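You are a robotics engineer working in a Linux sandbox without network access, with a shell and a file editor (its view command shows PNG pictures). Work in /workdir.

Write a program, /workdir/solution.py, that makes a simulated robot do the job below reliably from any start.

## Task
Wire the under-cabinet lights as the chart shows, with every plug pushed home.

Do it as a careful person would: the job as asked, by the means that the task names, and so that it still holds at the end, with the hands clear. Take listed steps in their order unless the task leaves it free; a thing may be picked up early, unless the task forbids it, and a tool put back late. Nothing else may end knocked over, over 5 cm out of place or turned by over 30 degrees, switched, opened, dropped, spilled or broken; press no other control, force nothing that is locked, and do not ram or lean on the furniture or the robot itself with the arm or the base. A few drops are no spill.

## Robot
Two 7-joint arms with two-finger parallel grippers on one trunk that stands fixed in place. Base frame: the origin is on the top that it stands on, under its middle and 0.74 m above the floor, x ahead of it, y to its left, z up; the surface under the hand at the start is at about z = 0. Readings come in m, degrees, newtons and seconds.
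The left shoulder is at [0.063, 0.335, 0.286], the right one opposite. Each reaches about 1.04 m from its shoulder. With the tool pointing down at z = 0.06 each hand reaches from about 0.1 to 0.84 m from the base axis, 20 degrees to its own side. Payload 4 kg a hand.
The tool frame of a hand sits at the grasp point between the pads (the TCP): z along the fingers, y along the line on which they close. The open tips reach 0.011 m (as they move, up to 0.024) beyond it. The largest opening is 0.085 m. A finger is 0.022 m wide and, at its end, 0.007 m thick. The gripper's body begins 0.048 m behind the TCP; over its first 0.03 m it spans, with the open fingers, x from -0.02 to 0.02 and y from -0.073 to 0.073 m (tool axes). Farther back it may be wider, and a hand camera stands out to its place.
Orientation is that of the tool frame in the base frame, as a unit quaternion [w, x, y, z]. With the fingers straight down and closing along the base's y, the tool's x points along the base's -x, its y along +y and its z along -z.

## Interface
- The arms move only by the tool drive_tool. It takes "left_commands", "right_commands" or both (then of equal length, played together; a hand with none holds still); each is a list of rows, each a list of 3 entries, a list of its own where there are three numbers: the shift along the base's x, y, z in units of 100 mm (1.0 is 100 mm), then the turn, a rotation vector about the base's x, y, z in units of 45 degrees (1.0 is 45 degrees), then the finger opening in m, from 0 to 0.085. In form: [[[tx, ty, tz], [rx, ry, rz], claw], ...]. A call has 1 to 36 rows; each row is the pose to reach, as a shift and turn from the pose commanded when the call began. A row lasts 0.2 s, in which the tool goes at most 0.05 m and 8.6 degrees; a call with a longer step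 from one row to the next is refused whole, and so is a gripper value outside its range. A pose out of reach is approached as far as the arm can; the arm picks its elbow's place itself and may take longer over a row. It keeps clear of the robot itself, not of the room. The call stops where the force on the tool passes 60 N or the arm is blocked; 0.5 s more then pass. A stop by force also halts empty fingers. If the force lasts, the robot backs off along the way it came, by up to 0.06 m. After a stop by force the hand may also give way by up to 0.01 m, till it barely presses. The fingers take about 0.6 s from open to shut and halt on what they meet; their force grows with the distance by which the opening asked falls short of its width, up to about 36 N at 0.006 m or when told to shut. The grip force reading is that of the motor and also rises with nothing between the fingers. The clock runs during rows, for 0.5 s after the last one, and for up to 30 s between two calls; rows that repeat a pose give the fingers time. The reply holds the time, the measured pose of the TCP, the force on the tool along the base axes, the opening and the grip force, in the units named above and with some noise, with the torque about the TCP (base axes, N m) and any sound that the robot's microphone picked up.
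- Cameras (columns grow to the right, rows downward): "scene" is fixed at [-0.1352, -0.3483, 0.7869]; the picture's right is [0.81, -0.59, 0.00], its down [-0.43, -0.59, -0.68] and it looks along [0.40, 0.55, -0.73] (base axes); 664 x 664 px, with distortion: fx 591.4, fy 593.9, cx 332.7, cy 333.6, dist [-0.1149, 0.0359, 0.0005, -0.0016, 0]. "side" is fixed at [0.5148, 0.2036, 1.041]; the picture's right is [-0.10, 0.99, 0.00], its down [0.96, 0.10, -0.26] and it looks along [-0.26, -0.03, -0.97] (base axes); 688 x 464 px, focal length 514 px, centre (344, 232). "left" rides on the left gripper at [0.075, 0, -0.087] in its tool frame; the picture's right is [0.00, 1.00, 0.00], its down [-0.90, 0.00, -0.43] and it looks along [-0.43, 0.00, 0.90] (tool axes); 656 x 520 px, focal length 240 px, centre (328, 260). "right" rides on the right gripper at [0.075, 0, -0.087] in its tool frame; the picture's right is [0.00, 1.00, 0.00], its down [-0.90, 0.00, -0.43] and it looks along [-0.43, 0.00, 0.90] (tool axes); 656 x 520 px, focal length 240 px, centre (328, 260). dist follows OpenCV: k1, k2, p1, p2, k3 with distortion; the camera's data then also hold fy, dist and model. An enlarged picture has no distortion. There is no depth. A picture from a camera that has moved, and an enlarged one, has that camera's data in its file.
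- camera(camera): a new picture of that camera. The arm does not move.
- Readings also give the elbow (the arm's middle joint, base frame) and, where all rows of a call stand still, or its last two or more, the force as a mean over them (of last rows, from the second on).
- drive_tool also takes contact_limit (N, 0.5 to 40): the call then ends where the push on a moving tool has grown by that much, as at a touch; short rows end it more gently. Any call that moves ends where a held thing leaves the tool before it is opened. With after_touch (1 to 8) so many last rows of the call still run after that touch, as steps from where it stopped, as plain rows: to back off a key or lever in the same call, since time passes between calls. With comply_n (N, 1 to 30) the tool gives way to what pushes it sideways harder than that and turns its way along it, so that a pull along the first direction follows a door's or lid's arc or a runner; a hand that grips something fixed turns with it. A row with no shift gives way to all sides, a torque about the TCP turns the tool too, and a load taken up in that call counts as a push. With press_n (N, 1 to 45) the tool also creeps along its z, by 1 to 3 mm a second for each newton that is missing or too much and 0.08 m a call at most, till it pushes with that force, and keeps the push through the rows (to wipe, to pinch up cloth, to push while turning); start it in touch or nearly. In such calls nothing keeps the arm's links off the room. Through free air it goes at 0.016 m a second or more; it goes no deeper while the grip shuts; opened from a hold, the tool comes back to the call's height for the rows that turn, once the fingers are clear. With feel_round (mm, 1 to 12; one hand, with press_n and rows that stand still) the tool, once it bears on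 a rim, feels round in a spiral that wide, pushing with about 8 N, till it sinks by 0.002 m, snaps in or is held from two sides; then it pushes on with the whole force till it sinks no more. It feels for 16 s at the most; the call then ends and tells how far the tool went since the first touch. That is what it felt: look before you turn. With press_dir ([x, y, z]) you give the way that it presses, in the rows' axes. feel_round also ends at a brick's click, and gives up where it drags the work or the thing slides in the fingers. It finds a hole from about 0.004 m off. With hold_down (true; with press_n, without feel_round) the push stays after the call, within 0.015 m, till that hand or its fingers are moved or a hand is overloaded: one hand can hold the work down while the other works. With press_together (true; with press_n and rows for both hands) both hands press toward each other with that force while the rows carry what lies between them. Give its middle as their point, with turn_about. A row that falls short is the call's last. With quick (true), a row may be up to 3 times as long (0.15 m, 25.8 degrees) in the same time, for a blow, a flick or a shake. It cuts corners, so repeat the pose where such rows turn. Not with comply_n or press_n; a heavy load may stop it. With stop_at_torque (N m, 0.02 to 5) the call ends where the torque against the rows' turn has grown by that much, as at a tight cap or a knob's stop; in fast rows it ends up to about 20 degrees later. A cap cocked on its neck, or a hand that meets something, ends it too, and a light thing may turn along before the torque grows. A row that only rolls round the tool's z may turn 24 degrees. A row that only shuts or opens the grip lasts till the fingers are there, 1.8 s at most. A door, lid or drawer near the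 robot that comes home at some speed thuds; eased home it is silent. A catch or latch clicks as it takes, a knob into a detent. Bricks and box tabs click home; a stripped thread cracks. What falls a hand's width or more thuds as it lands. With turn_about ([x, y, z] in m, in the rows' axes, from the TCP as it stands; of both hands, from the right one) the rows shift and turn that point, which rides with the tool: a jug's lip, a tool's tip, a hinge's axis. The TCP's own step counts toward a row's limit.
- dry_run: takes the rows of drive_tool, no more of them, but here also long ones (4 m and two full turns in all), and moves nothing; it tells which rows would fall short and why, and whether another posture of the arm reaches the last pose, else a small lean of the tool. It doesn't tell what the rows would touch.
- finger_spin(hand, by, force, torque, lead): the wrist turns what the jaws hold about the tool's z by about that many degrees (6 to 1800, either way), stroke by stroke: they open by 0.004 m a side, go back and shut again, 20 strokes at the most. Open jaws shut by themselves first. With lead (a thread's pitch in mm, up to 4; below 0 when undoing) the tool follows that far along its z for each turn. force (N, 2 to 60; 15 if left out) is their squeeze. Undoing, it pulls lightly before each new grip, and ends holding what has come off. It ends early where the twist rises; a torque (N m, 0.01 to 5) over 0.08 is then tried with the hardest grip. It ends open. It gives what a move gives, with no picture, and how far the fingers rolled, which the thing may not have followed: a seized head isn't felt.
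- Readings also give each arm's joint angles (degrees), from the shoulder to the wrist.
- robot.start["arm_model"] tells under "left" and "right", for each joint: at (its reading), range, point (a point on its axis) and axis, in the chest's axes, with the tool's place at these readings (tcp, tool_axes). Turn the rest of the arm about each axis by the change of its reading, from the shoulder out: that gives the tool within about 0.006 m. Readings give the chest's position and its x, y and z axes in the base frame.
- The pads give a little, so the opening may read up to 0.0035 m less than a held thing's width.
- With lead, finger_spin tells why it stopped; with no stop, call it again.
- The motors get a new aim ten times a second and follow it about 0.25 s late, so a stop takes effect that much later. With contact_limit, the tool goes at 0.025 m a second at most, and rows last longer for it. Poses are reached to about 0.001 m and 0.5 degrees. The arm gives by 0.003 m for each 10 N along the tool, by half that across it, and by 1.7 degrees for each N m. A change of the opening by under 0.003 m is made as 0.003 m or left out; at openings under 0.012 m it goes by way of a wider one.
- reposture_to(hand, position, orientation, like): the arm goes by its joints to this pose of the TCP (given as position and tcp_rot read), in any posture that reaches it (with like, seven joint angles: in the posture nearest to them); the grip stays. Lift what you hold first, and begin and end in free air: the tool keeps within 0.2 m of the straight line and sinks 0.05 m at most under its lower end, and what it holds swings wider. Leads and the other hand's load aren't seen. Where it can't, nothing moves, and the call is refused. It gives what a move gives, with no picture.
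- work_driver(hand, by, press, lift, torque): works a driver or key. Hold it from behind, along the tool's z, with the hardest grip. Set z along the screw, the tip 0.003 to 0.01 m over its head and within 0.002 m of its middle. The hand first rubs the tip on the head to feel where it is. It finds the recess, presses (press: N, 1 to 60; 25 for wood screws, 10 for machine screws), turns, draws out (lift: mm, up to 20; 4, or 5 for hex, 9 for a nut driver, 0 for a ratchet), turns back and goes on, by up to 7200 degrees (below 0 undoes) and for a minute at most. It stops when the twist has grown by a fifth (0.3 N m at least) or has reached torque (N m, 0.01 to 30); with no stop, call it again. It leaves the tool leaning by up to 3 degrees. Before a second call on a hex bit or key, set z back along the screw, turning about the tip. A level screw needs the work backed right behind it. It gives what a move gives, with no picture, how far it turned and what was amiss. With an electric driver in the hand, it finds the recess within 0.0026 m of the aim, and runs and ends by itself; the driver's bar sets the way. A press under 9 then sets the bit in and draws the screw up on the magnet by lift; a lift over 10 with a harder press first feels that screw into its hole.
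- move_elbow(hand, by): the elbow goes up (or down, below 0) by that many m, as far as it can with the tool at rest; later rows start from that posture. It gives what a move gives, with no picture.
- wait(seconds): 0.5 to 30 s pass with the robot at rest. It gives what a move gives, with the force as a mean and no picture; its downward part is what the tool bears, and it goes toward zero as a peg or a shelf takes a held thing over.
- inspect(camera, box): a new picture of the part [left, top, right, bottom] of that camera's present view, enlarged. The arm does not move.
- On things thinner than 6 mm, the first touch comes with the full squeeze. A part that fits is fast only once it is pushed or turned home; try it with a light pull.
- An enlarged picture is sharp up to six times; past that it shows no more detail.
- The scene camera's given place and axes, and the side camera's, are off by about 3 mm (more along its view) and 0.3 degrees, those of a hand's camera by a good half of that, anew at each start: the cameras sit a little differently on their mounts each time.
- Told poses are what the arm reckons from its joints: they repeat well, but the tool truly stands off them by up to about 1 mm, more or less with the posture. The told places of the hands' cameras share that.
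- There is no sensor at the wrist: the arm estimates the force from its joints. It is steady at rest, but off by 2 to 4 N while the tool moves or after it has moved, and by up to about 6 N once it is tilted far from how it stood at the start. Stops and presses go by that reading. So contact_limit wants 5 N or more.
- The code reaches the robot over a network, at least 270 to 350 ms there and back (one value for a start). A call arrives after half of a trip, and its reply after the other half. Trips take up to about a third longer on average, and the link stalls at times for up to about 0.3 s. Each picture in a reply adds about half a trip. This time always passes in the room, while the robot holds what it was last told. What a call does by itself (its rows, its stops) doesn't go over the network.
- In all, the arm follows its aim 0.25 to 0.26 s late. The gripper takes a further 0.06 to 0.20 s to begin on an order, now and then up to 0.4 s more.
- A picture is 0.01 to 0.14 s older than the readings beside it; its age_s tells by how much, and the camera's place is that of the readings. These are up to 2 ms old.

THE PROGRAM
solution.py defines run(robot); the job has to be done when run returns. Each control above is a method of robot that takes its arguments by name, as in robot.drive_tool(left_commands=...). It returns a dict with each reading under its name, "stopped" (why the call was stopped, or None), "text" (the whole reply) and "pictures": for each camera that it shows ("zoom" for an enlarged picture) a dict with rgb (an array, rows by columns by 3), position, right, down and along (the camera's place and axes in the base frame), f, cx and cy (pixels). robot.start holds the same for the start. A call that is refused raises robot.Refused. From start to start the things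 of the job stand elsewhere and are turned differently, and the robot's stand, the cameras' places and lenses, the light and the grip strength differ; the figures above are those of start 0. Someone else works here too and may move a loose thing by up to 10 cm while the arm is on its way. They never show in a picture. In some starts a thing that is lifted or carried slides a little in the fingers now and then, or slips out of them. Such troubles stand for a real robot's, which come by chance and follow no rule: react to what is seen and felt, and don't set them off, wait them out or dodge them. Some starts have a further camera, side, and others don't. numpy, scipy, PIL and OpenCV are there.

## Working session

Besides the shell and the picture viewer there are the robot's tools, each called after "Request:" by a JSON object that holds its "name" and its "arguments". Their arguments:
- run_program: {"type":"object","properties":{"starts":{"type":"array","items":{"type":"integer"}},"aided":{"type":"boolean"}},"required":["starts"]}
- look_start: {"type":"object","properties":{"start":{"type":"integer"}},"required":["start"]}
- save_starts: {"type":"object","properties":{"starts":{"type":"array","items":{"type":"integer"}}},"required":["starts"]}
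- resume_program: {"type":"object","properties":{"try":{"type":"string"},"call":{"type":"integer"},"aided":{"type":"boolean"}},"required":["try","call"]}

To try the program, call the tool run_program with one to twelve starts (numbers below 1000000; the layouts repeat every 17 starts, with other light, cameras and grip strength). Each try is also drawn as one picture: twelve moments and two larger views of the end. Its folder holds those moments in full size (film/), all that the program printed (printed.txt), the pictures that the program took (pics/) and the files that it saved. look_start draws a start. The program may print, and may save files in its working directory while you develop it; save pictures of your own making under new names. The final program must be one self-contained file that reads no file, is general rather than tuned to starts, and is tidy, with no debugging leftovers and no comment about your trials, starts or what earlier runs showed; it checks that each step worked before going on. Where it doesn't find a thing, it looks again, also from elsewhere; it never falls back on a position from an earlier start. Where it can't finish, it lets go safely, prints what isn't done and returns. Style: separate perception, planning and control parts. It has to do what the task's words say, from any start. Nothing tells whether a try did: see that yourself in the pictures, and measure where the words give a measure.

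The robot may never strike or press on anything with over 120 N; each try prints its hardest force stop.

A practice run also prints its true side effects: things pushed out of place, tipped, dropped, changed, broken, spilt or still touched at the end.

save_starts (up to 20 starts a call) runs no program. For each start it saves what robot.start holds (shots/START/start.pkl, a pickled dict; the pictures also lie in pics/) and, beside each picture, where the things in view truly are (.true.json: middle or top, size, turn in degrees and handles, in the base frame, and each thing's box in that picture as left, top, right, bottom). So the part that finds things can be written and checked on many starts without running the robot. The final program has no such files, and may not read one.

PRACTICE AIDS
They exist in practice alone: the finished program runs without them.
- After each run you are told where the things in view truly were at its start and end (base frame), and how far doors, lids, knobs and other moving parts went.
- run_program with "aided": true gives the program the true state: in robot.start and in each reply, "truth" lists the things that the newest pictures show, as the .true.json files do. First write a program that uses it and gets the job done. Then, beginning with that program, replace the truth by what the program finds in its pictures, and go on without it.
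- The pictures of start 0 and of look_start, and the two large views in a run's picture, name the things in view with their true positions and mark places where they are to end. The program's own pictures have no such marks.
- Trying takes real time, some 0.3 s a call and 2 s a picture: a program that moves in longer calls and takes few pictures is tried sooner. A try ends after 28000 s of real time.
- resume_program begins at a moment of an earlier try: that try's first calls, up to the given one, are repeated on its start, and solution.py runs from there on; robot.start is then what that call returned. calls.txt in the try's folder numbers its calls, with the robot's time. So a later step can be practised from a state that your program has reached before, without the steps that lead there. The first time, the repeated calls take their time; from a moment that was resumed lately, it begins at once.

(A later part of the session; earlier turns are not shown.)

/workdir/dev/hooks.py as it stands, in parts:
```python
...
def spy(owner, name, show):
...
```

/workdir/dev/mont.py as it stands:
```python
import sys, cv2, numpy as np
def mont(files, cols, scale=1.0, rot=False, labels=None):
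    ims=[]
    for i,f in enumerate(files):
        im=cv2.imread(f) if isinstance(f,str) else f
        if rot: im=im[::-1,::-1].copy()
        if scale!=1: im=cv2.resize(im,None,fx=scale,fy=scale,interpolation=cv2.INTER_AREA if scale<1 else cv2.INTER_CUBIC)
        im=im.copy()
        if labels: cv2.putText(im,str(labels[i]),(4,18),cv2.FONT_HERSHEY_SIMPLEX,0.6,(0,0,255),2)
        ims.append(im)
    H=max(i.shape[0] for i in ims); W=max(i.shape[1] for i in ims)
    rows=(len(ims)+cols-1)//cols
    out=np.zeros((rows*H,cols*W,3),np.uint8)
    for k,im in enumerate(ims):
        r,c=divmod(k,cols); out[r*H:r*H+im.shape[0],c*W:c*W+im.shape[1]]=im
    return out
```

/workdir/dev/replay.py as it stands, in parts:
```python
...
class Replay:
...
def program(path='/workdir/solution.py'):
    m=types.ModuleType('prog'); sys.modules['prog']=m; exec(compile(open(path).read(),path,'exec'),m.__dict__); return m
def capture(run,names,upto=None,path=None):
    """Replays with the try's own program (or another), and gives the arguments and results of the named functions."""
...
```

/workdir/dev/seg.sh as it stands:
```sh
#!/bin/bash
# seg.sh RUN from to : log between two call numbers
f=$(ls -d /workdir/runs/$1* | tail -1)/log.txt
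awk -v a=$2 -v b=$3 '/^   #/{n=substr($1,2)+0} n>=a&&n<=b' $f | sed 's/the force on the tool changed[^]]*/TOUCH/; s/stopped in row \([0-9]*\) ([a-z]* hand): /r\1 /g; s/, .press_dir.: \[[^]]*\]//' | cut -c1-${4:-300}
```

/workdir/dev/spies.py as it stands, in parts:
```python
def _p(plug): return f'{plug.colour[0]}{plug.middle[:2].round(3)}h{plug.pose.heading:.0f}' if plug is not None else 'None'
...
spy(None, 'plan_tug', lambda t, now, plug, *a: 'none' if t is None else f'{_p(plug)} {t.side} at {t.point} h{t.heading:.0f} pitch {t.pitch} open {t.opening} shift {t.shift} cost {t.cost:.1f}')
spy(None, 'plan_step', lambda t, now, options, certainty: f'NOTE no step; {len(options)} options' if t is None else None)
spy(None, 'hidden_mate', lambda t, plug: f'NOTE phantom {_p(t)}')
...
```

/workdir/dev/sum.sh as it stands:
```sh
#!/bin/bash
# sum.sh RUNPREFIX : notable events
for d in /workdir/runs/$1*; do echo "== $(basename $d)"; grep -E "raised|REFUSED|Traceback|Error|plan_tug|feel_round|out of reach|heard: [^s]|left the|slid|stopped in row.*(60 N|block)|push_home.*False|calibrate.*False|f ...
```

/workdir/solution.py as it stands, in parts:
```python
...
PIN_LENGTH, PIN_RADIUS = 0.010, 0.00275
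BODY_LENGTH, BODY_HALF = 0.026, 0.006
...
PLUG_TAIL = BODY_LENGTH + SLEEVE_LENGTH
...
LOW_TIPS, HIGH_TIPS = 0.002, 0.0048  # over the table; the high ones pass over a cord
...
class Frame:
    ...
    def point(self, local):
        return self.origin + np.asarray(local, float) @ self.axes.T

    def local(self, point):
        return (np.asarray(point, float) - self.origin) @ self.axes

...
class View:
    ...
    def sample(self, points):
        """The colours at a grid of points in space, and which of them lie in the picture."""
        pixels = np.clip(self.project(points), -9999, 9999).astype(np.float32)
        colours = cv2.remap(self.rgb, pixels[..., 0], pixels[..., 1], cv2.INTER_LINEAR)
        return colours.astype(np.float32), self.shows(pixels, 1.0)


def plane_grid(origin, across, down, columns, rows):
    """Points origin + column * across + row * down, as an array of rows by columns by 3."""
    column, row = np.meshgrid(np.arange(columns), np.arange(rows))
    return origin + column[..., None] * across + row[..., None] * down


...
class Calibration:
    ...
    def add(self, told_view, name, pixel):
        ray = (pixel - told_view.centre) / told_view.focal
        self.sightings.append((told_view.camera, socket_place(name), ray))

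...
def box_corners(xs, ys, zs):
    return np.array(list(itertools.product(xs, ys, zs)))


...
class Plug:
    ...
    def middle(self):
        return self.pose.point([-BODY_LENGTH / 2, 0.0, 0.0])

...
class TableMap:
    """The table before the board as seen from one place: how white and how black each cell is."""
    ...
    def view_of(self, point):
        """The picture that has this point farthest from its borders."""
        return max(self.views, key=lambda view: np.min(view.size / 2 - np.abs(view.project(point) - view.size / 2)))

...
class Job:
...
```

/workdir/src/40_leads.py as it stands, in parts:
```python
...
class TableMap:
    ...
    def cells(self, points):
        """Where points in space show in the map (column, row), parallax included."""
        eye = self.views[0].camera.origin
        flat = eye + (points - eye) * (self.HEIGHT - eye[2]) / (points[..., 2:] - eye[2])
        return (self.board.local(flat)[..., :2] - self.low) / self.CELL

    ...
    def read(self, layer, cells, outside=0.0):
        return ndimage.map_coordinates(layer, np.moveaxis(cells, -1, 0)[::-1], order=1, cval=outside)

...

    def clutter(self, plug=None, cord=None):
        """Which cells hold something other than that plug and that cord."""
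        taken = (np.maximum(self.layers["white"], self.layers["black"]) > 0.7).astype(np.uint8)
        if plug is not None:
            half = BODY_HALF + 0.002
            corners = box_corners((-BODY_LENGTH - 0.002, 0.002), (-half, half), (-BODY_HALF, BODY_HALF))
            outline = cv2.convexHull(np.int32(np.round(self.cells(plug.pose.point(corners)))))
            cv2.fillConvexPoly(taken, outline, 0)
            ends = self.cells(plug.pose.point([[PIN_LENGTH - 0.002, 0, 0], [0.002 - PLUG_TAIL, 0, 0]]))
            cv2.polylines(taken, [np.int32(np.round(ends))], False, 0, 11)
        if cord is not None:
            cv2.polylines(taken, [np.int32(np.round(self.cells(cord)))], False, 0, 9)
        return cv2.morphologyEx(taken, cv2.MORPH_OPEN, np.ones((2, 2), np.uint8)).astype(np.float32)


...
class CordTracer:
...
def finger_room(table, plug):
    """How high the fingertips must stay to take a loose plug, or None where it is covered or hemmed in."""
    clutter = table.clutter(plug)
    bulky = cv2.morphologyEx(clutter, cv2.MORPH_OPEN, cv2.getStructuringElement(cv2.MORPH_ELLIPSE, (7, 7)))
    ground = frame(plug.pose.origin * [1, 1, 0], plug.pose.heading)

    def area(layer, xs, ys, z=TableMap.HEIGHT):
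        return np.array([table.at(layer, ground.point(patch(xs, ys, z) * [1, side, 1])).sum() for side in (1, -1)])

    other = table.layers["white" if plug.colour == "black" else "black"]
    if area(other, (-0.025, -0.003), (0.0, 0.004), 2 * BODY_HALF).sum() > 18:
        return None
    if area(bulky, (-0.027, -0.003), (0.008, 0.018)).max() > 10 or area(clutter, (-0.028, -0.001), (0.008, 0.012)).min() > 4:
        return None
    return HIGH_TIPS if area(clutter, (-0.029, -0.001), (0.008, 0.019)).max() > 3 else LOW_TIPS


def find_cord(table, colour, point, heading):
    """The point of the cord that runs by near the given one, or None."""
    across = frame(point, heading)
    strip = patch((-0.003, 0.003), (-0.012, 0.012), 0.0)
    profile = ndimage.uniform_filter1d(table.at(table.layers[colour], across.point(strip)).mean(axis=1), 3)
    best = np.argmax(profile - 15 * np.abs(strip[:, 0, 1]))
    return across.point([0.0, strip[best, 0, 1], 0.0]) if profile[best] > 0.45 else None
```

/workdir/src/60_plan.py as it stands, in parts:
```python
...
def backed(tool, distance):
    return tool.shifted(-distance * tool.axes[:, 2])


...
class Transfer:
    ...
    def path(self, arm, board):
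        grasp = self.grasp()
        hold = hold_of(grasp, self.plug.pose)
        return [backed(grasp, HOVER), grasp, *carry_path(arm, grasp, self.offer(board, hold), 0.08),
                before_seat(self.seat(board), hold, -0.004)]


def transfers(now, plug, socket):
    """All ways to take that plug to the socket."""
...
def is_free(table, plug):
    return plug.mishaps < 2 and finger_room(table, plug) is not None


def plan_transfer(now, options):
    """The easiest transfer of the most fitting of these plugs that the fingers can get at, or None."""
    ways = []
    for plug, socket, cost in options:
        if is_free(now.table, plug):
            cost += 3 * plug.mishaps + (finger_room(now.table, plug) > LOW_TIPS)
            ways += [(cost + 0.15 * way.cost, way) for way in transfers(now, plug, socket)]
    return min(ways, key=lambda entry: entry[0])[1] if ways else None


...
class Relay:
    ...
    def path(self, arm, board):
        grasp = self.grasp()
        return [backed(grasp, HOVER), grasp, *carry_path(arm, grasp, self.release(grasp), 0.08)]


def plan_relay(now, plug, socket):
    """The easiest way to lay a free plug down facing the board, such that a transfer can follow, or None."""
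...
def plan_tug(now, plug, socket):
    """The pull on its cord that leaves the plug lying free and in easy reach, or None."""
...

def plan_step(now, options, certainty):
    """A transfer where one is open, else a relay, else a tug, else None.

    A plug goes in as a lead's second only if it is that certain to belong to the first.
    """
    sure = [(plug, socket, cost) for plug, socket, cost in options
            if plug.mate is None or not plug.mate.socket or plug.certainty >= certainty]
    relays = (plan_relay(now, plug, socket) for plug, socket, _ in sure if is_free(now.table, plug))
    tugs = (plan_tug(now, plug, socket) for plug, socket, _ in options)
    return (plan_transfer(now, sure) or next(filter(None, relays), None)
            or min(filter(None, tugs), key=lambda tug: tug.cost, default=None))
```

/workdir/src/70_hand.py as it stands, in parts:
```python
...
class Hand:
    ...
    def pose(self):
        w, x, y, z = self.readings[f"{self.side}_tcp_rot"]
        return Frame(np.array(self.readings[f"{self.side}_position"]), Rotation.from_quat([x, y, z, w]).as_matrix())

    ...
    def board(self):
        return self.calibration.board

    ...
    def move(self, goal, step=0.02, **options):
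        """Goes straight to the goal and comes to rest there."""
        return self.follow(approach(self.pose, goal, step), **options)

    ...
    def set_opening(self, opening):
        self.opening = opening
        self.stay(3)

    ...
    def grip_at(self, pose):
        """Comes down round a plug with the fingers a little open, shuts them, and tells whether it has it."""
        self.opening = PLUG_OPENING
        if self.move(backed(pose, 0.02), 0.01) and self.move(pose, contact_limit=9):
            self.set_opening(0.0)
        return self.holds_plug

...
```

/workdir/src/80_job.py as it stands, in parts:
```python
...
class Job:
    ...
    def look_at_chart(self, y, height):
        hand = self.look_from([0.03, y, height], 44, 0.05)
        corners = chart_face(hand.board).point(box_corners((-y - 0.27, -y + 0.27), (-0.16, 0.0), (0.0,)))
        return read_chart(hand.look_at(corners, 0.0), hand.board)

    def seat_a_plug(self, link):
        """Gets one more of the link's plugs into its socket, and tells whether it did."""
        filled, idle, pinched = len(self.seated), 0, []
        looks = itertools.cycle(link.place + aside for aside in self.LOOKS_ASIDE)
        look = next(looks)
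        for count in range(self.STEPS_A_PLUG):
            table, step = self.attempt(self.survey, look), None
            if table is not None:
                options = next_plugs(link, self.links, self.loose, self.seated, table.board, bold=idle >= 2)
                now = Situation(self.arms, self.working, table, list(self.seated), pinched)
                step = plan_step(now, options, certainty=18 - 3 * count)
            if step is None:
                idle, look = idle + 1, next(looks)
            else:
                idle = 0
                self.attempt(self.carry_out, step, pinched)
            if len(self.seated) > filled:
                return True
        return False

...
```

```bash
cd /workdir; dev/sum.sh 014_start2046 200; grep -n "rest_pose" -B3 -A3 runs/014_start2046/log.txt | cut -c1-260 | head -60
```

```text
== 014_start2046
   #25 t48.6 r 9  [ 0.4396 -0.0447  0.2836] [ 0.1  0.3 37.6] F [-0.9, 0.7, 0.9] w 0.0852 j7 72.2 ['right hand out of reach, approached as far as the arm can: row 2 (row 2: joint 1 at its end (1 is at 
rest_pose [0.0s] NOTE rest
   #27 t51.7 r 8  [ 0.3693 -0.0329  0.2112] [ 0.1 -0.2  0.1] F [0.3, -0.7, -0.2] w 0.0852 j7 88.7 ['right hand out of reach, approached as far as the arm can: row 1 (row 1: joint 1 at its end (1 is at
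rest_pose [0.0s] NOTE rest
   #28 t52.8 r 1  [ 0.3692 -0.0333  0.2108] [ 0.2 -0.2 -0. ] F [0.5, -0.7, -0.3] w 0.0852 j7 88.7 ['right hand out of reach, approached as far as the arm can: row 1 (row 1: joint 1 at its end (1 is at
travel raised Setback('the right hand found no way to [0.29 0.18 0.3 ]')
survey raised Setback('the right hand found no way to [0.29 0.18 0.3 ]')
   #29 t53.9 r 5  [ 0.3668 -0.0313  0.2151] [0.  0.1 0.3] F [2.3, -0.4, 0.5] w 0.0852 j7 91.4 ['right hand out of reach, approached as far as the arm can: row 1 (row 1: joint 1 at its end (1 is at the
rest_pose [0.0s] NOTE rest
   #30 t55.1 r 1  [ 0.3686 -0.0303  0.214 ] [0.  0.2 0.2] F [2.4, -0.4, 1.1] w 0.0852 j7 89.9 ['right hand out of reach, approached as far as the arm can: row 1 (row 1: joint 1 at its end (1 is at the
   #31 t56.1 r 5  [ 0.3668 -0.0293  0.2171] [-0.5  0.2  0.3] F [2.5, 0.0, -0.5] w 0.0852 j7 89.4 ['right hand out of reach, approached as far as the arm can: row 1 (row 1: joint 1 at its end (1 is at 
rest_pose [0.0s] NOTE rest
   #32 t57.2 r 1  [ 0.3688 -0.0283  0.2162] [-0.5  0.6  0.5] F [2.4, -0.6, -0.5] w 0.0852 j7 89.8 ['right hand out of reach, approached as far as the arm can: row 1 (row 1: joint 1 at its end (1 is at
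travel raised Setback('the right hand found no way to [0.29 0.02 0.3 ]')
survey raised Setback('the right hand found no way to [0.29 0.02 0.3 ]')
   #33 t58.4 r 8  [ 0.3691 -0.0272  0.2175] [-0.5  0.6  0.5] F [2.5, -0.2, -0.4] w 0.0852 j7 89.9 ['right hand out of reach, approached as far as the arm can: row 1 (row 1: joint 1 at its end (1 is at
rest_pose [0.0s] NOTE rest
   #34 t59.4 r 1  [ 0.3695 -0.0264  0.2162] [-1.   0.9  0.1] F [2.1, -0.9, 0.3] w 0.0852 j7 89.7 ['right hand out of reach, approached as far as the arm can: row 1 (row 1: joint 1 at its end (1 is at 
   #35 t60.5 r 8  [ 0.3703 -0.0257  0.2173] [-0.9  1.3  0.4] F [2.3, -0.1, 0.3] w 0.0852 j7 89.6 ['right hand out of reach, approached as far as the arm can: row 1 (row 1: joint 1 at its end (1 is at 
rest_pose [0.0s] NOTE rest
   #36 t61.7 r 1  [ 0.3717 -0.0254  0.2162] [-0.9  1.3  0.3] F [1.8, -0.1, 0.9] w 0.0852 j7 89.7 ['right hand out of reach, approached as far as the arm can: row 1 (row 1: joint 1 at its end (1 is at 
travel raised Setback('the right hand found no way to [0.29 0.22 0.3 ]')
survey raised Setback('the right hand found no way to [0.29 0.22 0.3 ]')
   #97 t207.0 r 3  [0.3151 0.1795 0.0361] [10.4  0.4  1.2] F [1.9, -1.1, 3.4] w 0.0032 j7 131.7 ['r1 the force on the tool passed its limit at 60 N (the readings are from after the stop); the commande
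take raised Setback('the fingers did not get the plug')
plan_tug [0.3s] b[0.313 0.182]h45 right at [0.2811 0.143  0.0018] h262 pitch 0 open 0.016 shift [-0.0779 -0.045   0.    ] cost 1.8
plan_tug [0.4s] b[0.289 0.172]h61 right at [0.2597 0.0793 0.0018] h227 pitch 0 open 0.016 shift [-0.0849 -0.0849  0.    ] cost 3.0
snaps: 24 14 24 24 14 14 24 24 14 14  min certainty: 18 18 42 
26-   #24 pic8 inspect {'camera': 'right', 'box': [126, 22, 524, 337]}
27-read_chart [1.8s] [('DRIVER OUT', 'DIMMER IN'), ('DIMMER OUT', 'CONTROLLER IN'), ('CONTROLLER 3', 'SINK'), ('CONTROLLER 1', 'RANGE'), ('CONTROLLER 2', 'PANTRY')]
28-   #25 t48.6 r 9  [ 0.4396 -0.0447  0.2836] [ 0.1  0.3 37.6] F [-0.9, 0.7, 0.9] w 0.0852 j7 72.2 ['right hand out of reach, approached as far as the arm can: row 2 (row 2: joint 1 at its end (1 is at the shoulder); short by 0.032 m and 5.0 degrees)']
29:rest_pose [0.0s] NOTE rest
30-   #26 t50.5 r 5  [ 0.3775 -0.0591  0.2002] [ 0.3 -0.2 -0. ] F [2.3, 1.3, -0.6] w 0.0852 j7 90.2 
31-   #27 t51.7 r 8  [ 0.3693 -0.0329  0.2112] [ 0.1 -0.2  0.1] F [0.3, -0.7, -0.2] w 0.0852 j7 88.7 ['right hand out of reach, approached as far as the arm can: row 1 (row 1: joint 1 at its end (1 is at the shoulder); short by 0.009 m and 0.0 degrees)']
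32:rest_pose [0.0s] NOTE rest
33-   #28 t52.8 r 1  [ 0.3692 -0.0333  0.2108] [ 0.2 -0.2 -0. ] F [0.5, -0.7, -0.3] w 0.0852 j7 88.7 ['right hand out of reach, approached as far as the arm can: row 1 (row 1: joint 1 at its end (1 is at the shoulder); short by 0.019 m and 0.0 degrees)']
34-travel raised Setback('the right hand found no way to [0.29 0.18 0.3 ]')
35-survey raised Setback('the right hand found no way to [0.29 0.18 0.3 ]')
36-   #29 t53.9 r 5  [ 0.3668 -0.0313  0.2151] [0.  0.1 0.3] F [2.3, -0.4, 0.5] w 0.0852 j7 91.4 ['right hand out of reach, approached as far as the arm can: row 1 (row 1: joint 1 at its end (1 is at the shoulder); short by 0.028 m and 0.0 degrees)']
37:rest_pose [0.0s] NOTE rest
38-   #30 t55.1 r 1  [ 0.3686 -0.0303  0.214 ] [0.  0.2 0.2] F [2.4, -0.4, 1.1] w 0.0852 j7 89.9 ['right hand out of reach, approached as far as the arm can: row 1 (row 1: joint 1 at its end (1 is at the shoulder); short by 0.022 m and 0.0 degrees)']
39-   #31 t56.1 r 5  [ 0.3668 -0.0293  0.2171] [-0.5  0.2  0.3] F [2.5, 0.0, -0.5] w 0.0852 j7 89.4 ['right hand out of reach, approached as far as the arm can: row 1 (row 1: joint 1 at its end (1 is at the shoulder); short by 0.028 m and 0.0 degrees)']
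40:rest_pose [0.0s] NOTE rest
41-   #32 t57.2 r 1  [ 0.3688 -0.0283  0.2162] [-0.5  0.6  0.5] F [2.4, -0.6, -0.5] w 0.0852 j7 89.8 ['right hand out of reach, approached as far as the arm can: row 1 (row 1: joint 1 at its end (1 is at the shoulder); short by 0.023 m and 1.0 degrees)']
42-travel raised Setback('the right hand found no way to [0.29 0.02 0.3 ]')
43-survey raised Setback('the right hand found no way to [0.29 0.02 0.3 ]')
44-   #33 t58.4 r 8  [ 0.3691 -0.0272  0.2175] [-0.5  0.6  0.5] F [2.5, -0.2, -0.4] w 0.0852 j7 89.9 ['right hand out of reach, approached as far as the arm can: row 1 (row 1: joint 1 at its end (1 is at the shoulder); short by 0.038 m and 0.0 degrees)']
45:rest_pose [0.0s] NOTE rest
46-   #34 t59.4 r 1  [ 0.3695 -0.0264  0.2162] [-1.   0.9  0.1] F [2.1, -0.9, 0.3] w 0.0852 j7 89.7 ['right hand out of reach, approached as far as the arm can: row 1 (row 1: joint 1 at its end (1 is at the shoulder); short by 0.021 m and 1.0 degrees)']
47-   #35 t60.5 r 8  [ 0.3703 -0.0257  0.2173] [-0.9  1.3  0.4] F [2.3, -0.1, 0.3] w 0.0852 j7 89.6 ['right hand out of reach, approached as far as the arm can: row 1 (row 1: joint 1 at its end (1 is at the shoulder); short by 0.038 m and 0.0 degrees)']
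48:rest_pose [0.0s] NOTE rest
49-   #36 t61.7 r 1  [ 0.3717 -0.0254  0.2162] [-0.9  1.3  0.3] F [1.8, -0.1, 0.9] w 0.0852 j7 89.7 ['right hand out of reach, approached as far as the arm can: row 1 (row 1: joint 1 at its end (1 is at the shoulder); short by 0.02 m and 1.0 degrees)']
50-travel raised Setback('the right hand found no way to [0.29 0.22 0.3 ]')
51-survey raised Setback('the right hand found no way to [0.29 0.22 0.3 ]')
```

```bash
cd /workdir; dev/seg.sh 014_start2046 91 100 330; grep -h "contact_limit': 9" runs/014*/log.txt | awk '{print $0}' | grep -o "\[ *0\.[0-9]* *-*0\.[0-9]* *0\.[0-9]* *\] \[[^]]*\] F \[[^]]*\]" | awk '{print}' | head -70 | cut -c1-90 | paste - - | head -40
```

```text
   #91 pic21 inspect {'camera': 'right', 'box': [0, 0, 370, 293]}
   #92 pic22 inspect {'camera': 'right', 'box': [286, 0, 656, 293]}
survey [3.8s] y=0.09 b[0.314 0.181]h11>DIMMER OUT c148 | w[ 0.361 -0.175]h36>2 c149 | w[ 0.328 -0.128]h33>1 c149 | w[ 0.364 -0.454]h8>None c68 | w[ 0.341 -0.301]h-25>6 c147 | w[ 0.353 -0.399]h10>None c68 | w[ 0.384 -0.255]h-29>4 c147
finger_room [0.0s] b[0.314 0.181]h11 0.0048 err [-0.9612  1.0136 -0.1355] dh 1.3
finger_room [0.0s] b[0.314 0.181]h11 0.0048 err [-0.9612  1.0136 -0.1355] dh 1.3
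plan_transfer [0.1s] right b[0.314 0.181]h11 -> CONTROLLER IN pitch 0 roll 0 seat 0 cost 0.0 sure 148
   #93 t201.3 r 9  [0.3124 0.1808 0.0861] [11.3 -0.  -0.9] F [1.4, 0.1, 1.3] w 0.0852 j7 132.6 
   #94 pic23 inspect {'camera': 'right', 'box': [253, 200, 401, 317]}
finger_room [0.0s] b[0.314 0.181]h11 0.0048 err [-0.5454  0.9862  0.1201] dh 0.6
   #95 t204.0 r 5  [0.3122 0.1799 0.0488] [10.8 -0.4  0.8] F [1.4, 0.7, 2.2] w 0.0189 j7 131.7 
   #96 t205.8 r 2 {'contact_limit': 9} [0.3125 0.1818 0.0344] [10.7  0.1  1.4] F [0.3, -1.1, 9.0] w 0.0189 j7 131.4 
   #97 t207.0 r 3  [0.3151 0.1795 0.0361] [10.4  0.4  1.2] F [1.9, -1.1, 3.4] w 0.0032 j7 131.7 ['r1 the force on the tool passed its limit at 60 N (the readings are from after the stop); the commanded pose is now the measured one']
take raised Setback('the fingers did not get the plug')
   #98 t209.1 r 3  [0.3149 0.1794 0.036 ] [10.6  0.2  1.3] F [1.4, 0.1, 0.3] w 0.0192 j7 131.6 
   #99 t211.0 r 5  [0.313  0.181  0.0798] [10.6  0.2  1.3] F [2.1, 0.7, 0.0] w 0.0192 j7 130.5 
   #100 t213.8 r 9  [0.2926 0.0093 0.3001] [ 0.1  0.3 -0.1] F [1.0, 0.1, 1.9] w 0.0852 j7 127.6 
[ 0.3377 -0.0473  0.0259] [112.7   0.    1.5] F [-1.6, 0.5, 1.7]	[ 0.2854 -0.0677  0.0263] [118.5   0.1   1. ] F [-1.2, 1.1, 0.0]
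[ 0.4486 -0.0624  0.0261] [133.8  -0.3   1.1] F [-1.9, -0.5, 1.0]	[ 0.4801 -0.009   0.0257] [127.9   0.1   0.2] F [-1.2, 0.4, 1.0]
[ 0.5516 -0.0089  0.0258] [43.   0.2  0.7] F [1.1, -0.5, 2.9]	[ 0.5526 -0.1068  0.0265] [36.3 -0.   0.5] F [-0.4, -1.5, 2.2]
[ 0.6907 -0.0918  0.0278] [86.2 -0.2  8.3] F [0.8, 0.8, 1.5]	[ 0.6145 -0.1283  0.0261] [162.2   0.   -1.3] F [0.2, 1.8, 0.9]
[ 0.8528 -0.1026  0.0306] [59.9 -7.8 23.2] F [-0.5, 1.7, 1.6]	[ 0.8869 -0.1133  0.0283] [179.4  -0.1 -29.7] F [-0.2, 0.2, 0.6]
[ 0.7048 -0.0958  0.0312] [28.2 -0.2 22.7] F [-0.8, 0.1, 1.8]	[0.3274 0.3033 0.0268] [-28.    0.1  -8. ] F [0.0, -0.6, 0.9]
[0.3551 0.344  0.0274] [30.9  0.3 -8.4] F [-0.8, 0.4, 1.1]	[0.347  0.0623 0.0255] [-34.4  -0.3  -0.6] F [0.0, -0.6, -0.5]
[0.38   0.1001 0.0262] [16.8 -0.1  0.2] F [0.9, 0.6, 0.2]	[ 0.319  -0.0964  0.0296] [-7.1  0.1  2.1] F [0.2, 0.1, 0.1]
[ 0.275  -0.0958  0.026 ] [23.9 -0.3  0.6] F [-1.3, 0.2, 1.9]	[ 0.3491 -0.1815  0.0266] [23.7  0.   0.9] F [0.5, 1.3, 0.6]
[ 0.3313 -0.2009  0.0262] [-65.   0.  -0.] F [-0.6, -0.2, 0.0]	[ 0.3052 -0.353   0.0276] [-7.6  0.3 -8. ] F [1.4, 0.0, 1.6]
[ 0.3143 -0.2989  0.0277] [-2.2  0.1 -8.3] F [1.5, 0.1, 0.6]	[0.379  0.1436 0.0262] [-18.4  -0.1  -0.2] F [1.5, -0.9, 2.5]
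[0.3624 0.0909 0.026 ] [-25.4   0.2   0.3] F [1.6, 0.6, 1.2]	[0.3162 0.2389 0.0293] [-5.3  0.2  1.3] F [1.6, 0.2, 1.1]
[0.3125 0.1818 0.0344] [10.7  0.1  1.4] F [0.3, -1.1, 9.0]	[0.2741 0.0611 0.0283] [12.7 -0.3  1.2] F [0.9, -0.4, 1.2]
[ 0.3268 -0.1288  0.0259] [34.1 -0.2  1. ] F [-0.3, -0.7, 2.3]	[ 0.3612 -0.1593  0.0261] [-33.5   0.    0.1] F [-0.1, 0.0, 1.2]
[ 0.3811 -0.252   0.0258] [-30.   -0.1  -0.4] F [-1.2, 0.5, 1.9]	[ 0.3384 -0.2942  0.0269] [-41.8  -0.    7.4] F [-0.4, 0.3, 1.0]
[ 0.3624 -0.4526  0.0259] [12.4  0.3 -1. ] F [1.2, 2.1, 0.1]	[ 0.3531 -0.3969  0.0279] [ 6.8  0.  -8.4] F [2.0, 0.2, 0.7]
[0.3101 0.3642 0.027 ] [ 8.4 -0.1 -7.4] F [0.7, 0.3, 0.7]	[0.3025 0.4175 0.0275] [17.6 -0.1 -8.3] F [0.4, 0.3, 0.5]
[0.3065 0.2171 0.0275] [ 11.2  -0.3 -10.1] F [0.3, -0.7, -0.3]	[0.2981 0.2694 0.0257] [33.7  0.3 -1.2] F [0.7, -2.9, 1.2]
[0.2399 0.2286 0.0265] [58.  -0.1 -0.2] F [0.4, -2.3, -0.1]	[0.2771 0.0855 0.0258] [ 6.9 -0.2  0.3] F [-1.6, -2.2, 2.3]
[0.2865 0.0317 0.0259] [-12.6   0.2   0.7] F [0.9, -2.9, -0.9]	[ 0.2737 -0.0647  0.0257] [25.8 -0.1  1. ] F [-0.3, -1.9, -1.2]
[ 0.3021 -0.1084  0.0277] [-19.4   0.2  -7.7] F [0.1, -1.4, -0.2]	[ 0.2942 -0.2478  0.0263] [28.6 -0.3  1. ] F [0.0, -0.4, 1.0]
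[ 0.3161 -0.2668  0.0263] [-63.2   0.1  -1. ] F [0.6, 0.1, 0.9]	[0.3276 0.2929 0.0277] [-21.2   0.  -12.4] F [0.0, 0.7, -1.9]
[0.3478 0.3424 0.0275] [ 4.9 -0.1 -8. ] F [1.0, 0.3, 1.8]	[0.3304 0.0985 0.0265] [-32.8  -0.2   0.8] F [0.5, 0.3, -0.3]
[0.3629 0.1368 0.0264] [11.7 -0.1  0.6] F [1.0, -1.1, 0.4]	[ 0.3867 -0.0566  0.026 ] [ 1.1 -0.3  0.2] F [0.2, -1.1, 0.7]
[0.3791 0.1075 0.0265] [10.8 -0.1 -0. ] F [0.6, -2.0, 0.5]	[ 0.3437 -0.1303  0.0258] [16.  -0.3  1. ] F [0.0, -0.6, -0.4]
[ 0.2789 -0.0761  0.0263] [21.8  0.1  0. ] F [2.1, -0.3, 0.8]	[ 0.2639 -0.3154  0.0288] [-38.9   0.1  15.3] F [1.4, 0.4, 0.9]
[ 0.3018 -0.2651  0.0275] [-61.7  -0.3   7.5] F [1.4, 0.5, 0.3]	[0.3504 0.3813 0.0274] [-11.6  -0.1  -8.6] F [-1.5, -0.4, 0.1]
[0.3616 0.4354 0.0273] [-0.6 -0.  -7. ] F [-1.7, 0.2, -0.3]	[0.3779 0.2516 0.0256] [20.6 -0.   0.8] F [-1.4, 0.5, -2.4]
[0.3618 0.3016 0.0302] [36.5 -0.1 -7.5] F [-0.7, -0.4, -1.7]	[0.3182 0.0548 0.0259] [-4.4  0.1  0.9] F [-1.7, 0.4, -1.2]
[0.3221 0.1112 0.0294] [-0.2  0.1  0.1] F [-1.8, 0.7, -0.9]	[0.3337 0.1179 0.0296] [-8.6 -0.1 -2.9] F [-0.2, -0.4, -0.8]
[ 0.3509 -0.0749  0.0258] [32.8 -0.   0.9] F [-0.4, 0.8, 1.0]	[ 0.3859 -0.1085  0.0275] [-31.5   0.1   8.4] F [-1.1, 0.4, -0.1]
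[ 0.3292 -0.234   0.0265] [-13.2  -0.3  -0.7] F [0.4, -1.4, -0.7]	[ 0.338  -0.1625  0.0264] [-12.6   0.1   0.8] F [-2.0, -0.6, -3.0]
[0.3775 0.3461 0.0264] [-22.6   0.   -0.6] F [0.8, -0.4, 2.6]	[0.3562 0.2954 0.0263] [-21.9   0.1   0.4] F [-2.3, 2.3, 1.5]
[0.3653 0.1851 0.026 ] [15.9  0.2  0.5] F [0.6, 1.0, -0.7]	[0.3519 0.2374 0.0264] [26.2  0.3  1.4] F [-1.4, 0.9, 1.2]
[0.3236 0.0172 0.0259] [-17.6  -0.    0.6] F [-1.1, 2.6, 2.0]	[0.3191 0.0356 0.0288] [-50.9   0.1  -0.7] F [-0.3, -0.6, 1.6]
```

```bash
cd /workdir; python3 - <<'E'
def sub(path, old, new):
    s=open(path).read(); assert s.count(old)==1,(path,old,s.count(old)); open(path,'w').write(s.replace(old,new))
H='src/70_hand.py'
sub(H,'''        if self.move(backed(pose, 0.02), 0.01) and self.move(pose, contact_limit=9):
            self.set_opening(0.0)
''','''        arrived = self.move(backed(pose, 0.02), 0.01) and self.move(pose, contact_limit=9)
        if arrived and pose.local(self.pose.origin)[2] > -0.003:
            self.set_opening(0.0)
''')
L='src/40_leads.py'
sub(L,'''    def clutter(self, plug=None, cord=None):
        """Which cells hold something other than that plug and that cord."""
        taken = (np.maximum(self.layers["white"], self.layers["black"]) > 0.7).astype(np.uint8)
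        if plug is not None:
            half = BODY_HALF + 0.002
            corners = box_corners((-BODY_LENGTH - 0.002, 0.002), (-half, half), (-BODY_HALF, BODY_HALF))
            outline = cv2.convexHull(np.int32(np.round(self.cells(plug.pose.point(corners)))))
            cv2.fillConvexPoly(taken, outline, 0)
            ends = self.cells(plug.pose.point([[PIN_LENGTH - 0.002, 0, 0], [0.002 - PLUG_TAIL, 0, 0]]))
            cv2.polylines(taken, [np.int32(np.round(ends))], False, 0, 11)
''','''    def cover(self, plug):
        """Which cells that plug hides, with a small margin."""
        cover, half = np.zeros(self.seen.shape, np.uint8), BODY_HALF + 0.002
        corners = box_corners((-BODY_LENGTH - 0.002, 0.002), (-half, half), (-BODY_HALF, BODY_HALF))
        cv2.fillConvexPoly(cover, cv2.convexHull(np.int32(np.round(self.cells(plug.pose.point(corners))))), 1)
        ends = self.cells(plug.pose.point([[PIN_LENGTH - 0.002, 0, 0], [0.002 - PLUG_TAIL, 0, 0]]))
        return cv2.polylines(cover, [np.int32(np.round(ends))], False, 1, 11)

    def clutter(self, plug=None, cord=None):
        """Which cells hold something other than that plug and that cord."""
        taken = (np.maximum(self.layers["white"], self.layers["black"]) > 0.7).astype(np.uint8)
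        if plug is not None:
            taken[self.cover(plug) > 0] = 0
''')
sub(L,'''    if area(bulky, (-0.027, -0.003), (0.008, 0.018)).max() > 10 or area(clutter, (-0.028, -0.001), (0.008, 0.012)).min() > 4:
        return None
''','''    if area(bulky, (-0.027, -0.003), (0.008, 0.018)).max() > 10:
        return None
    if area(clutter, (-0.030, 0.003), (0.008, 0.012)).min() > 4:
        return None
''')
sub(L,'''def find_cord(''','''def is_touched(table, plug):
    """Whether another cord seems to lie on a loose plug, or right against it."""
    rim = cv2.dilate(table.cover(plug), cv2.getStructuringElement(cv2.MORPH_ELLIPSE, (5, 5)))
    return np.sum(rim * table.clutter(plug, plug.cord[:6])) > 8


def find_cord(''')
J='src/80_job.py'
sub(J,'''step = plan_step(now, options, certainty=18 - 3 * count)''','''step = plan_step(now, options, count)''')
sub(J,'''(-y - 0.27, -y + 0.27)''','''(-y - 0.33, -y + 0.33)''')
P='src/60_plan.py'
s=open(P).read(); i=s.index('def plan_step(')
s=s[:i]+'''def plan_step(now, options, tries):
    """A transfer where one is open, else a relay, else a tug, else None.

    A plug is rather pulled into the open than taken while another cord touches it, or while it is not
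    certain to belong to the lead that it is to complete. Both scruples fade as the tries go by.
    """
    sure = [(plug, socket, cost) for plug, socket, cost in options if is_free(now.table, plug)
            and (plug.mate is None or not plug.mate.socket or plug.certainty >= 18 - 3 * tries)]
    bare = [(plug, socket, cost) for plug, socket, cost in sure if tries >= 4 or not is_touched(now.table, plug)]
    relays = (plan_relay(now, plug, socket) for plug, socket, _ in bare)
    tugs = (plan_tug(now, plug, socket) for plug, socket, _ in options)
    return (plan_transfer(now, bare) or next(filter(None, relays), None)
            or min(filter(None, tugs), key=lambda tug: tug.cost, default=None) or plan_transfer(now, sure))


'''
open(P,'w').write(s)
sub(P,'''    """The easiest transfer of the most fitting of these plugs that the fingers can get at, or None."""
    ways = []
    for plug, socket, cost in options:
        if is_free(now.table, plug):
            cost += 3 * plug.mishaps + (finger_room(now.table, plug) > LOW_TIPS)
            ways += [(cost + 0.15 * way.cost, way) for way in transfers(now, plug, socket)]
''','''    """The easiest transfer of the most fitting of these free plugs, or None."""
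    ways = []
    for plug, socket, cost in options:
        cost += 3 * plug.mishaps + (finger_room(now.table, plug) > LOW_TIPS)
        ways += [(cost + 0.15 * way.cost, way) for way in transfers(now, plug, socket)]
''')
sub('dev/spies.py','lambda t, now, options, certainty:','lambda t, now, options, tries:')
open('dev/spies.py','a').write('''spy(None, 'is_touched', lambda out, table, plug: f'NOTE {_p(plug)}' if out else None)
spy(Hand, 'straighten', lambda out, h: f'NOTE {out} {h.joints}')
''')
E
dev/build.sh hooks.py spies.py
cat > dev/t_touch.py <<'E'
import sys,pickle,glob; sys.path.insert(0,'/workdir/dev')
import numpy as np, cv2, replay
out=[]
for run in sys.argv[1:]:
    got=replay.capture(run,['plan_transfer'])
    for a,res,n,_ in got['plan_transfer']:
        if res is None: continue
        t=a[0].table; p=res.plug
        out.append((run,n,dict(views=[(v.rgb,v.camera.origin,v.camera.axes,v.focal,v.centre) for v in t.views],board=(t.board.origin,t.board.axes)),p.colour,(res.plug.pose0.origin,res.plug.pose0.axes) if hasattr(p,'pose0') else None))
E
sed -n 1,5p runs/014_start2046/solution.py
```

```text
2065 solution.py
"""Wire the under-cabinet lights as the chart shows, with every plug pushed home.

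The file has four parts: geometry, perception, planning and control.
Lengths are in metres and angles in degrees unless a name says otherwise.
"""
```

```bash
cd /workdir; cat > dev/t_touch.py <<'E'
import sys,pickle,glob; sys.path.insert(0,'/workdir/dev')
import numpy as np, cv2, replay
new=replay.program(); crops=[]; seen=set()
for run in sys.argv[1:]:
    R=replay.Replay(run); m=replay.program(R.dir+'/solution.py'); f=m.Job.survey; counts=[]
    def survey(job,y):
        t=f(job,y); T=new.TableMap.__new__(new.TableMap); T.__dict__.update(t.__dict__)
        for p in job.loose:
            rim=cv2.dilate(T.cover(p),cv2.getStructuringElement(cv2.MORPH_ELLIPSE,(5,5))); k=int(np.sum(rim*T.clutter(p,p.cord[:6])))
            a,b=m.finger_room(t,p),new.finger_room(T,p); counts.append(k)
            key=(run,tuple((p.middle[:2]/0.012).round()),k>8,a==b)
            if (k>3 or a!=b) and key not in seen:
                seen.add(key); v=t.view_of(p.middle)
                g=new.plane_grid(p.middle-0.04*(t.board.axes[:,0]+t.board.axes[:,1]),t.board.axes[:,0]*0.0005,t.board.axes[:,1]*0.0005,160,160)
                c=np.ascontiguousarray(v.sample(g)[0].astype(np.uint8)[::-1,:,::-1]); cv2.putText(c,f'{run[-4:]} {R.n} k{k}',(2,12),0,0.42,(0,0,255),1); cv2.putText(c,f'{a}>{b}',(2,155),0,0.42,(0,255,255),1); crops.append(c)
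        return t
    m.Job.survey=survey; m.run(R); print(run,len(counts),'flagged',sum(k>8 for k in counts))
while len(crops)%9: crops.append(np.zeros((160,160,3),np.uint8))
cv2.imwrite('/workdir/dev/m0.png',np.vstack([np.hstack(crops[i:i+9]) for i in range(0,len(crops),9)]))
E
time python3 dev/t_touch.py 014_start2046 014_start2047 014_start2054 014_start2052 014_start2055
```

```text
014_start2046 74 flagged 7
014_start2047 98 flagged 9
014_start2054 53 flagged 10
014_start2052 70 flagged 17
014_start2055 57 flagged 6
real	4m12.447s
user	4m0.955s
sys	0m3.094s
```

View /workdir/dev/m0.png

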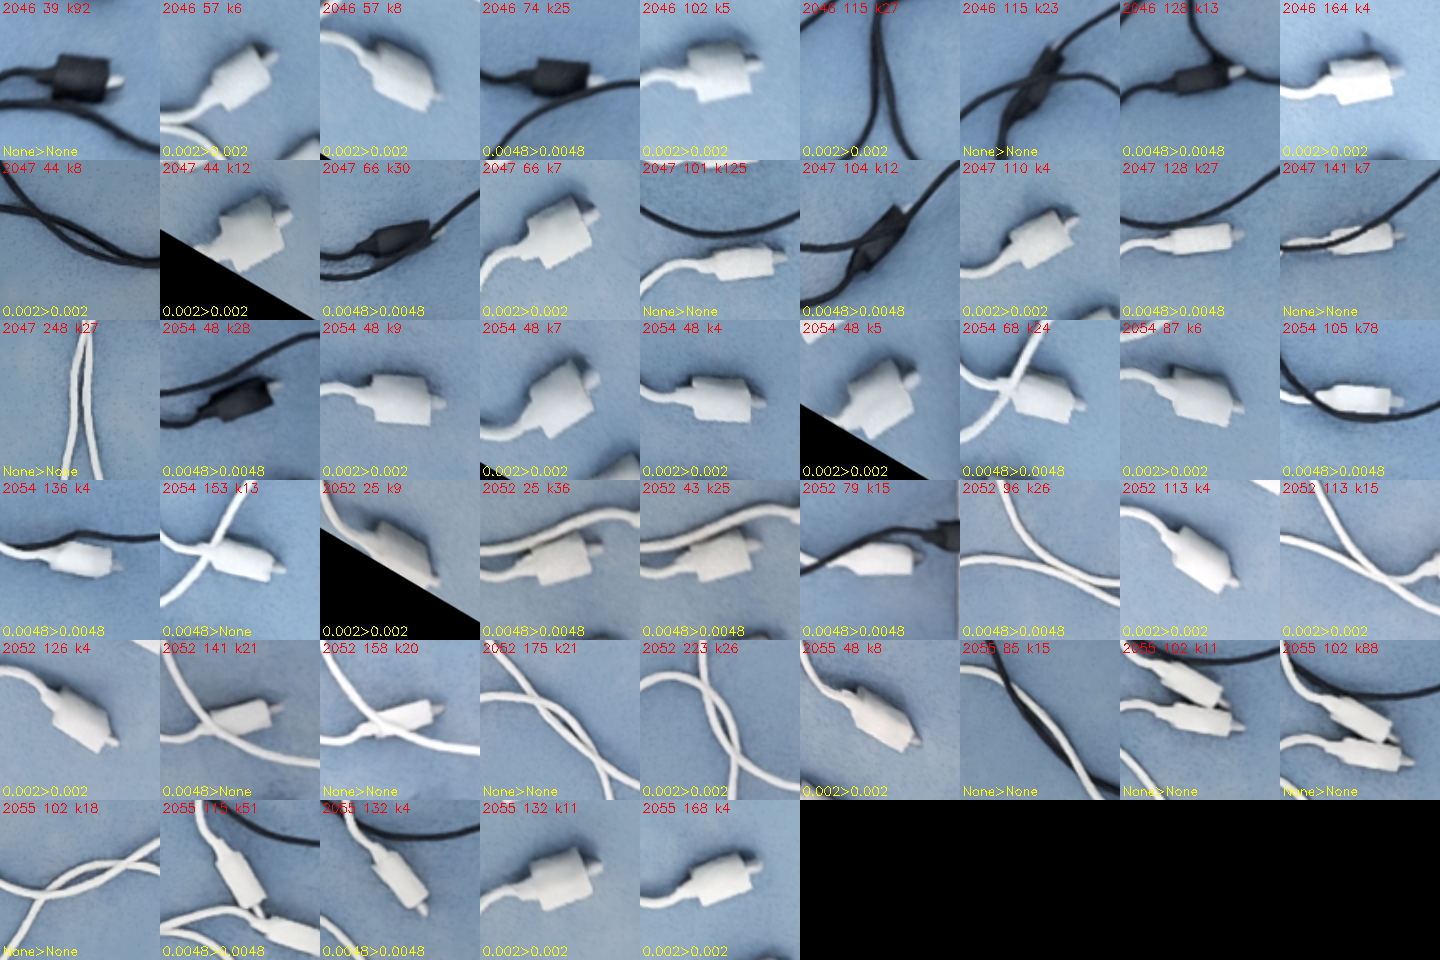

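```bash
cd /workdir; sed -i 's/return np.sum(rim \* table.clutter(plug, plug.cord\[:6\])) > 8/return np.sum(rim * table.clutter(plug, plug.cord[:6])) > 11/' src/40_leads.py; grep -n "inspect_sockets" runs/*/log.txt | grep -v "of 10" | cut -c1-150; tail -14 runs/014_start2047/log.txt | cut -c1-200; cat dev/pics.py
```

```text
runs/012_start1704/log.txt:178:inspect_sockets [0.1s] empty ['CONTROLLER 3'] of 1 NOTE
runs/012_start1710/log.txt:141:inspect_sockets [0.0s] empty [] of 1 NOTE
runs/012_start1710/log.txt:413:inspect_sockets [0.2s] empty [] of 9 NOTE
runs/012_start1710/log.txt:548:inspect_sockets [0.2s] empty [] of 9 NOTE
runs/012_start1710/log.txt:683:inspect_sockets [0.2s] empty [] of 9 NOTE
runs/014_start2047/log.txt:141:inspect_sockets [0.1s] empty ['DIMMER OUT'] of 1 NOTE
runs/014_start2054/log.txt:194:inspect_sockets [0.1s] empty ['SINK'] of 1 NOTE
   #264 pic68 inspect {'camera': 'left', 'box': [239, 165, 423, 311]}
   #265 t594.7 l 7  [0.3498 0.007  0.1096] [ 0.1 -0.  30.1] F [-1.1, -0.7, 0.6] w 0.0851 j7 47.9 
   #266 pic69 inspect {'camera': 'left', 'box': [240, 166, 423, 311]}
   #267 t601.1 l 21  [0.2112 0.5535 0.3404] [120.3   0.2   0.1] F [-0.6, 0.3, 0.1] w 0.0851 j7 108.5 
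   #268 t602.9 l 1  [0.2113 0.5545 0.3402] [120.3   0.2   0.1] F [-1.0, -0.1, -0.3] w 0.0851 j7 108.8 
   #269 t608.0 r 21  [0.3269 0.0531 0.1424] [-17.4  -0.1  25.8] F [0.5, -0.3, -0.7] w 0.0851 j7 46.1 
   #270 t610.2 r 7  [0.3501 0.201  0.1098] [ 0.1 -0.  30. ] F [0.2, -2.7, 0.5] w 0.0851 j7 61.8 
   #271 pic70 inspect {'camera': 'right', 'box': [251, 176, 411, 303]}
   #272 t612.5 r 5  [0.3505 0.3265 0.1102] [-0.2 22.1 30. ] F [0.6, -0.3, -3.3] w 0.0851 j7 46.1 
   #273 pic71 inspect {'camera': 'right', 'box': [221, 189, 359, 299]}
inspect_sockets [0.3s] empty [] of 10
   #274 t618.3 r 21  [ 0.2747 -0.277   0.2445] [-69.9   9.4  12.3] F [0.6, -0.7, -1.6] w 0.0851 j7 83.8 
   #275 t621.4 r 11  [ 0.2152 -0.5563  0.34  ] [-120.3   -0.1    0.1] F [-0.2, -1.8, 0.5] w 0.0851 j7 111.7 
cpu 59.199299594
"""pics.py RUN n1,n2,.. [cols] [scale] : montage of the pictures of these calls (hand pictures turned so that ahead is up)"""
import sys,cv2
from replay import Replay
from mont import mont
R=Replay(sys.argv[1]); ns=[int(x) for x in sys.argv[2].split(',')]; ims=[]
for n in ns:
    p=list(R.reply(n)['pictures'].values())[0]; im=p['rgb'][...,::-1]
    ims.append(im[::-1,::-1] if R.calls[n][1]['camera'] in('left','right') else cv2.resize(im,(656,520)))
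cv2.imwrite('m0.png',mont(ims,int(sys.argv[3]) if len(sys.argv)>3 else 3,float(sys.argv[4]) if len(sys.argv)>4 else 0.6,labels=ns))
```

```bash
cd /workdir/dev; grep -n "pic" ../runs/014_start2047/log.txt | tail -5 | cut -c1-100; sed -n 136,142p ../runs/012_start1710/log.txt | cut -c1-200;  python3 pics.py 014_start2047 264,266,271,273 2 0.8; cp m0.png m1.png; n=$(sed -n 140p ../runs/012_start1710/log.txt | awk '{print substr($1,2)}'); python3 pics.py 012_start1710 $n 1 0.8; python3 -c "
import cv2,numpy as np
a,b=cv2.imread('m1.png'),cv2.imread('m0.png'); c=np.zeros((a.shape[0],b.shape[1],3),np.uint8); c[:b.shape[0]]=b; cv2.imwrite('m0.png',np.hstack([a,c]))"
```

```text
386:   #255 pic67 inspect {'camera': 'left', 'box': [217, 241, 437, 415]}
399:   #264 pic68 inspect {'camera': 'left', 'box': [239, 165, 423, 311]}
401:   #266 pic69 inspect {'camera': 'left', 'box': [240, 166, 423, 311]}
406:   #271 pic70 inspect {'camera': 'right', 'box': [251, 176, 411, 303]}
408:   #273 pic71 inspect {'camera': 'right', 'box': [221, 189, 359, 299]}
   #99 t205.9 l 3  [0.5842 0.0713 0.0531] [89.8 -0.3 -0.5] F [0.7, -2.5, 2.2] w 0.0187 j7 53.7 
   #100 t207.5 l 4  [0.5835 0.0734 0.0967] [89.7 -0.2 -0.4] F [-1.4, -0.6, 0.4] w 0.0187 j7 54.5 
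push_home [0.0s] False
   #101 t209.4 l 5  [0.5848 0.0496 0.1103] [90.1 -0.1 30.3] F [-0.7, -0.4, -0.9] w 0.0846 j7 46.3 
   #102 pic26 inspect {'camera': 'left', 'box': [263, 186, 394, 290]}
inspect_sockets [0.0s] empty [] of 1 NOTE
   #103 t211.8 l 5  [0.5847 0.0623 0.1118] [89.8  0.2 -0. ] F [-0.1, -0.5, -0.3] w 0.0191 j7 54.0 
```

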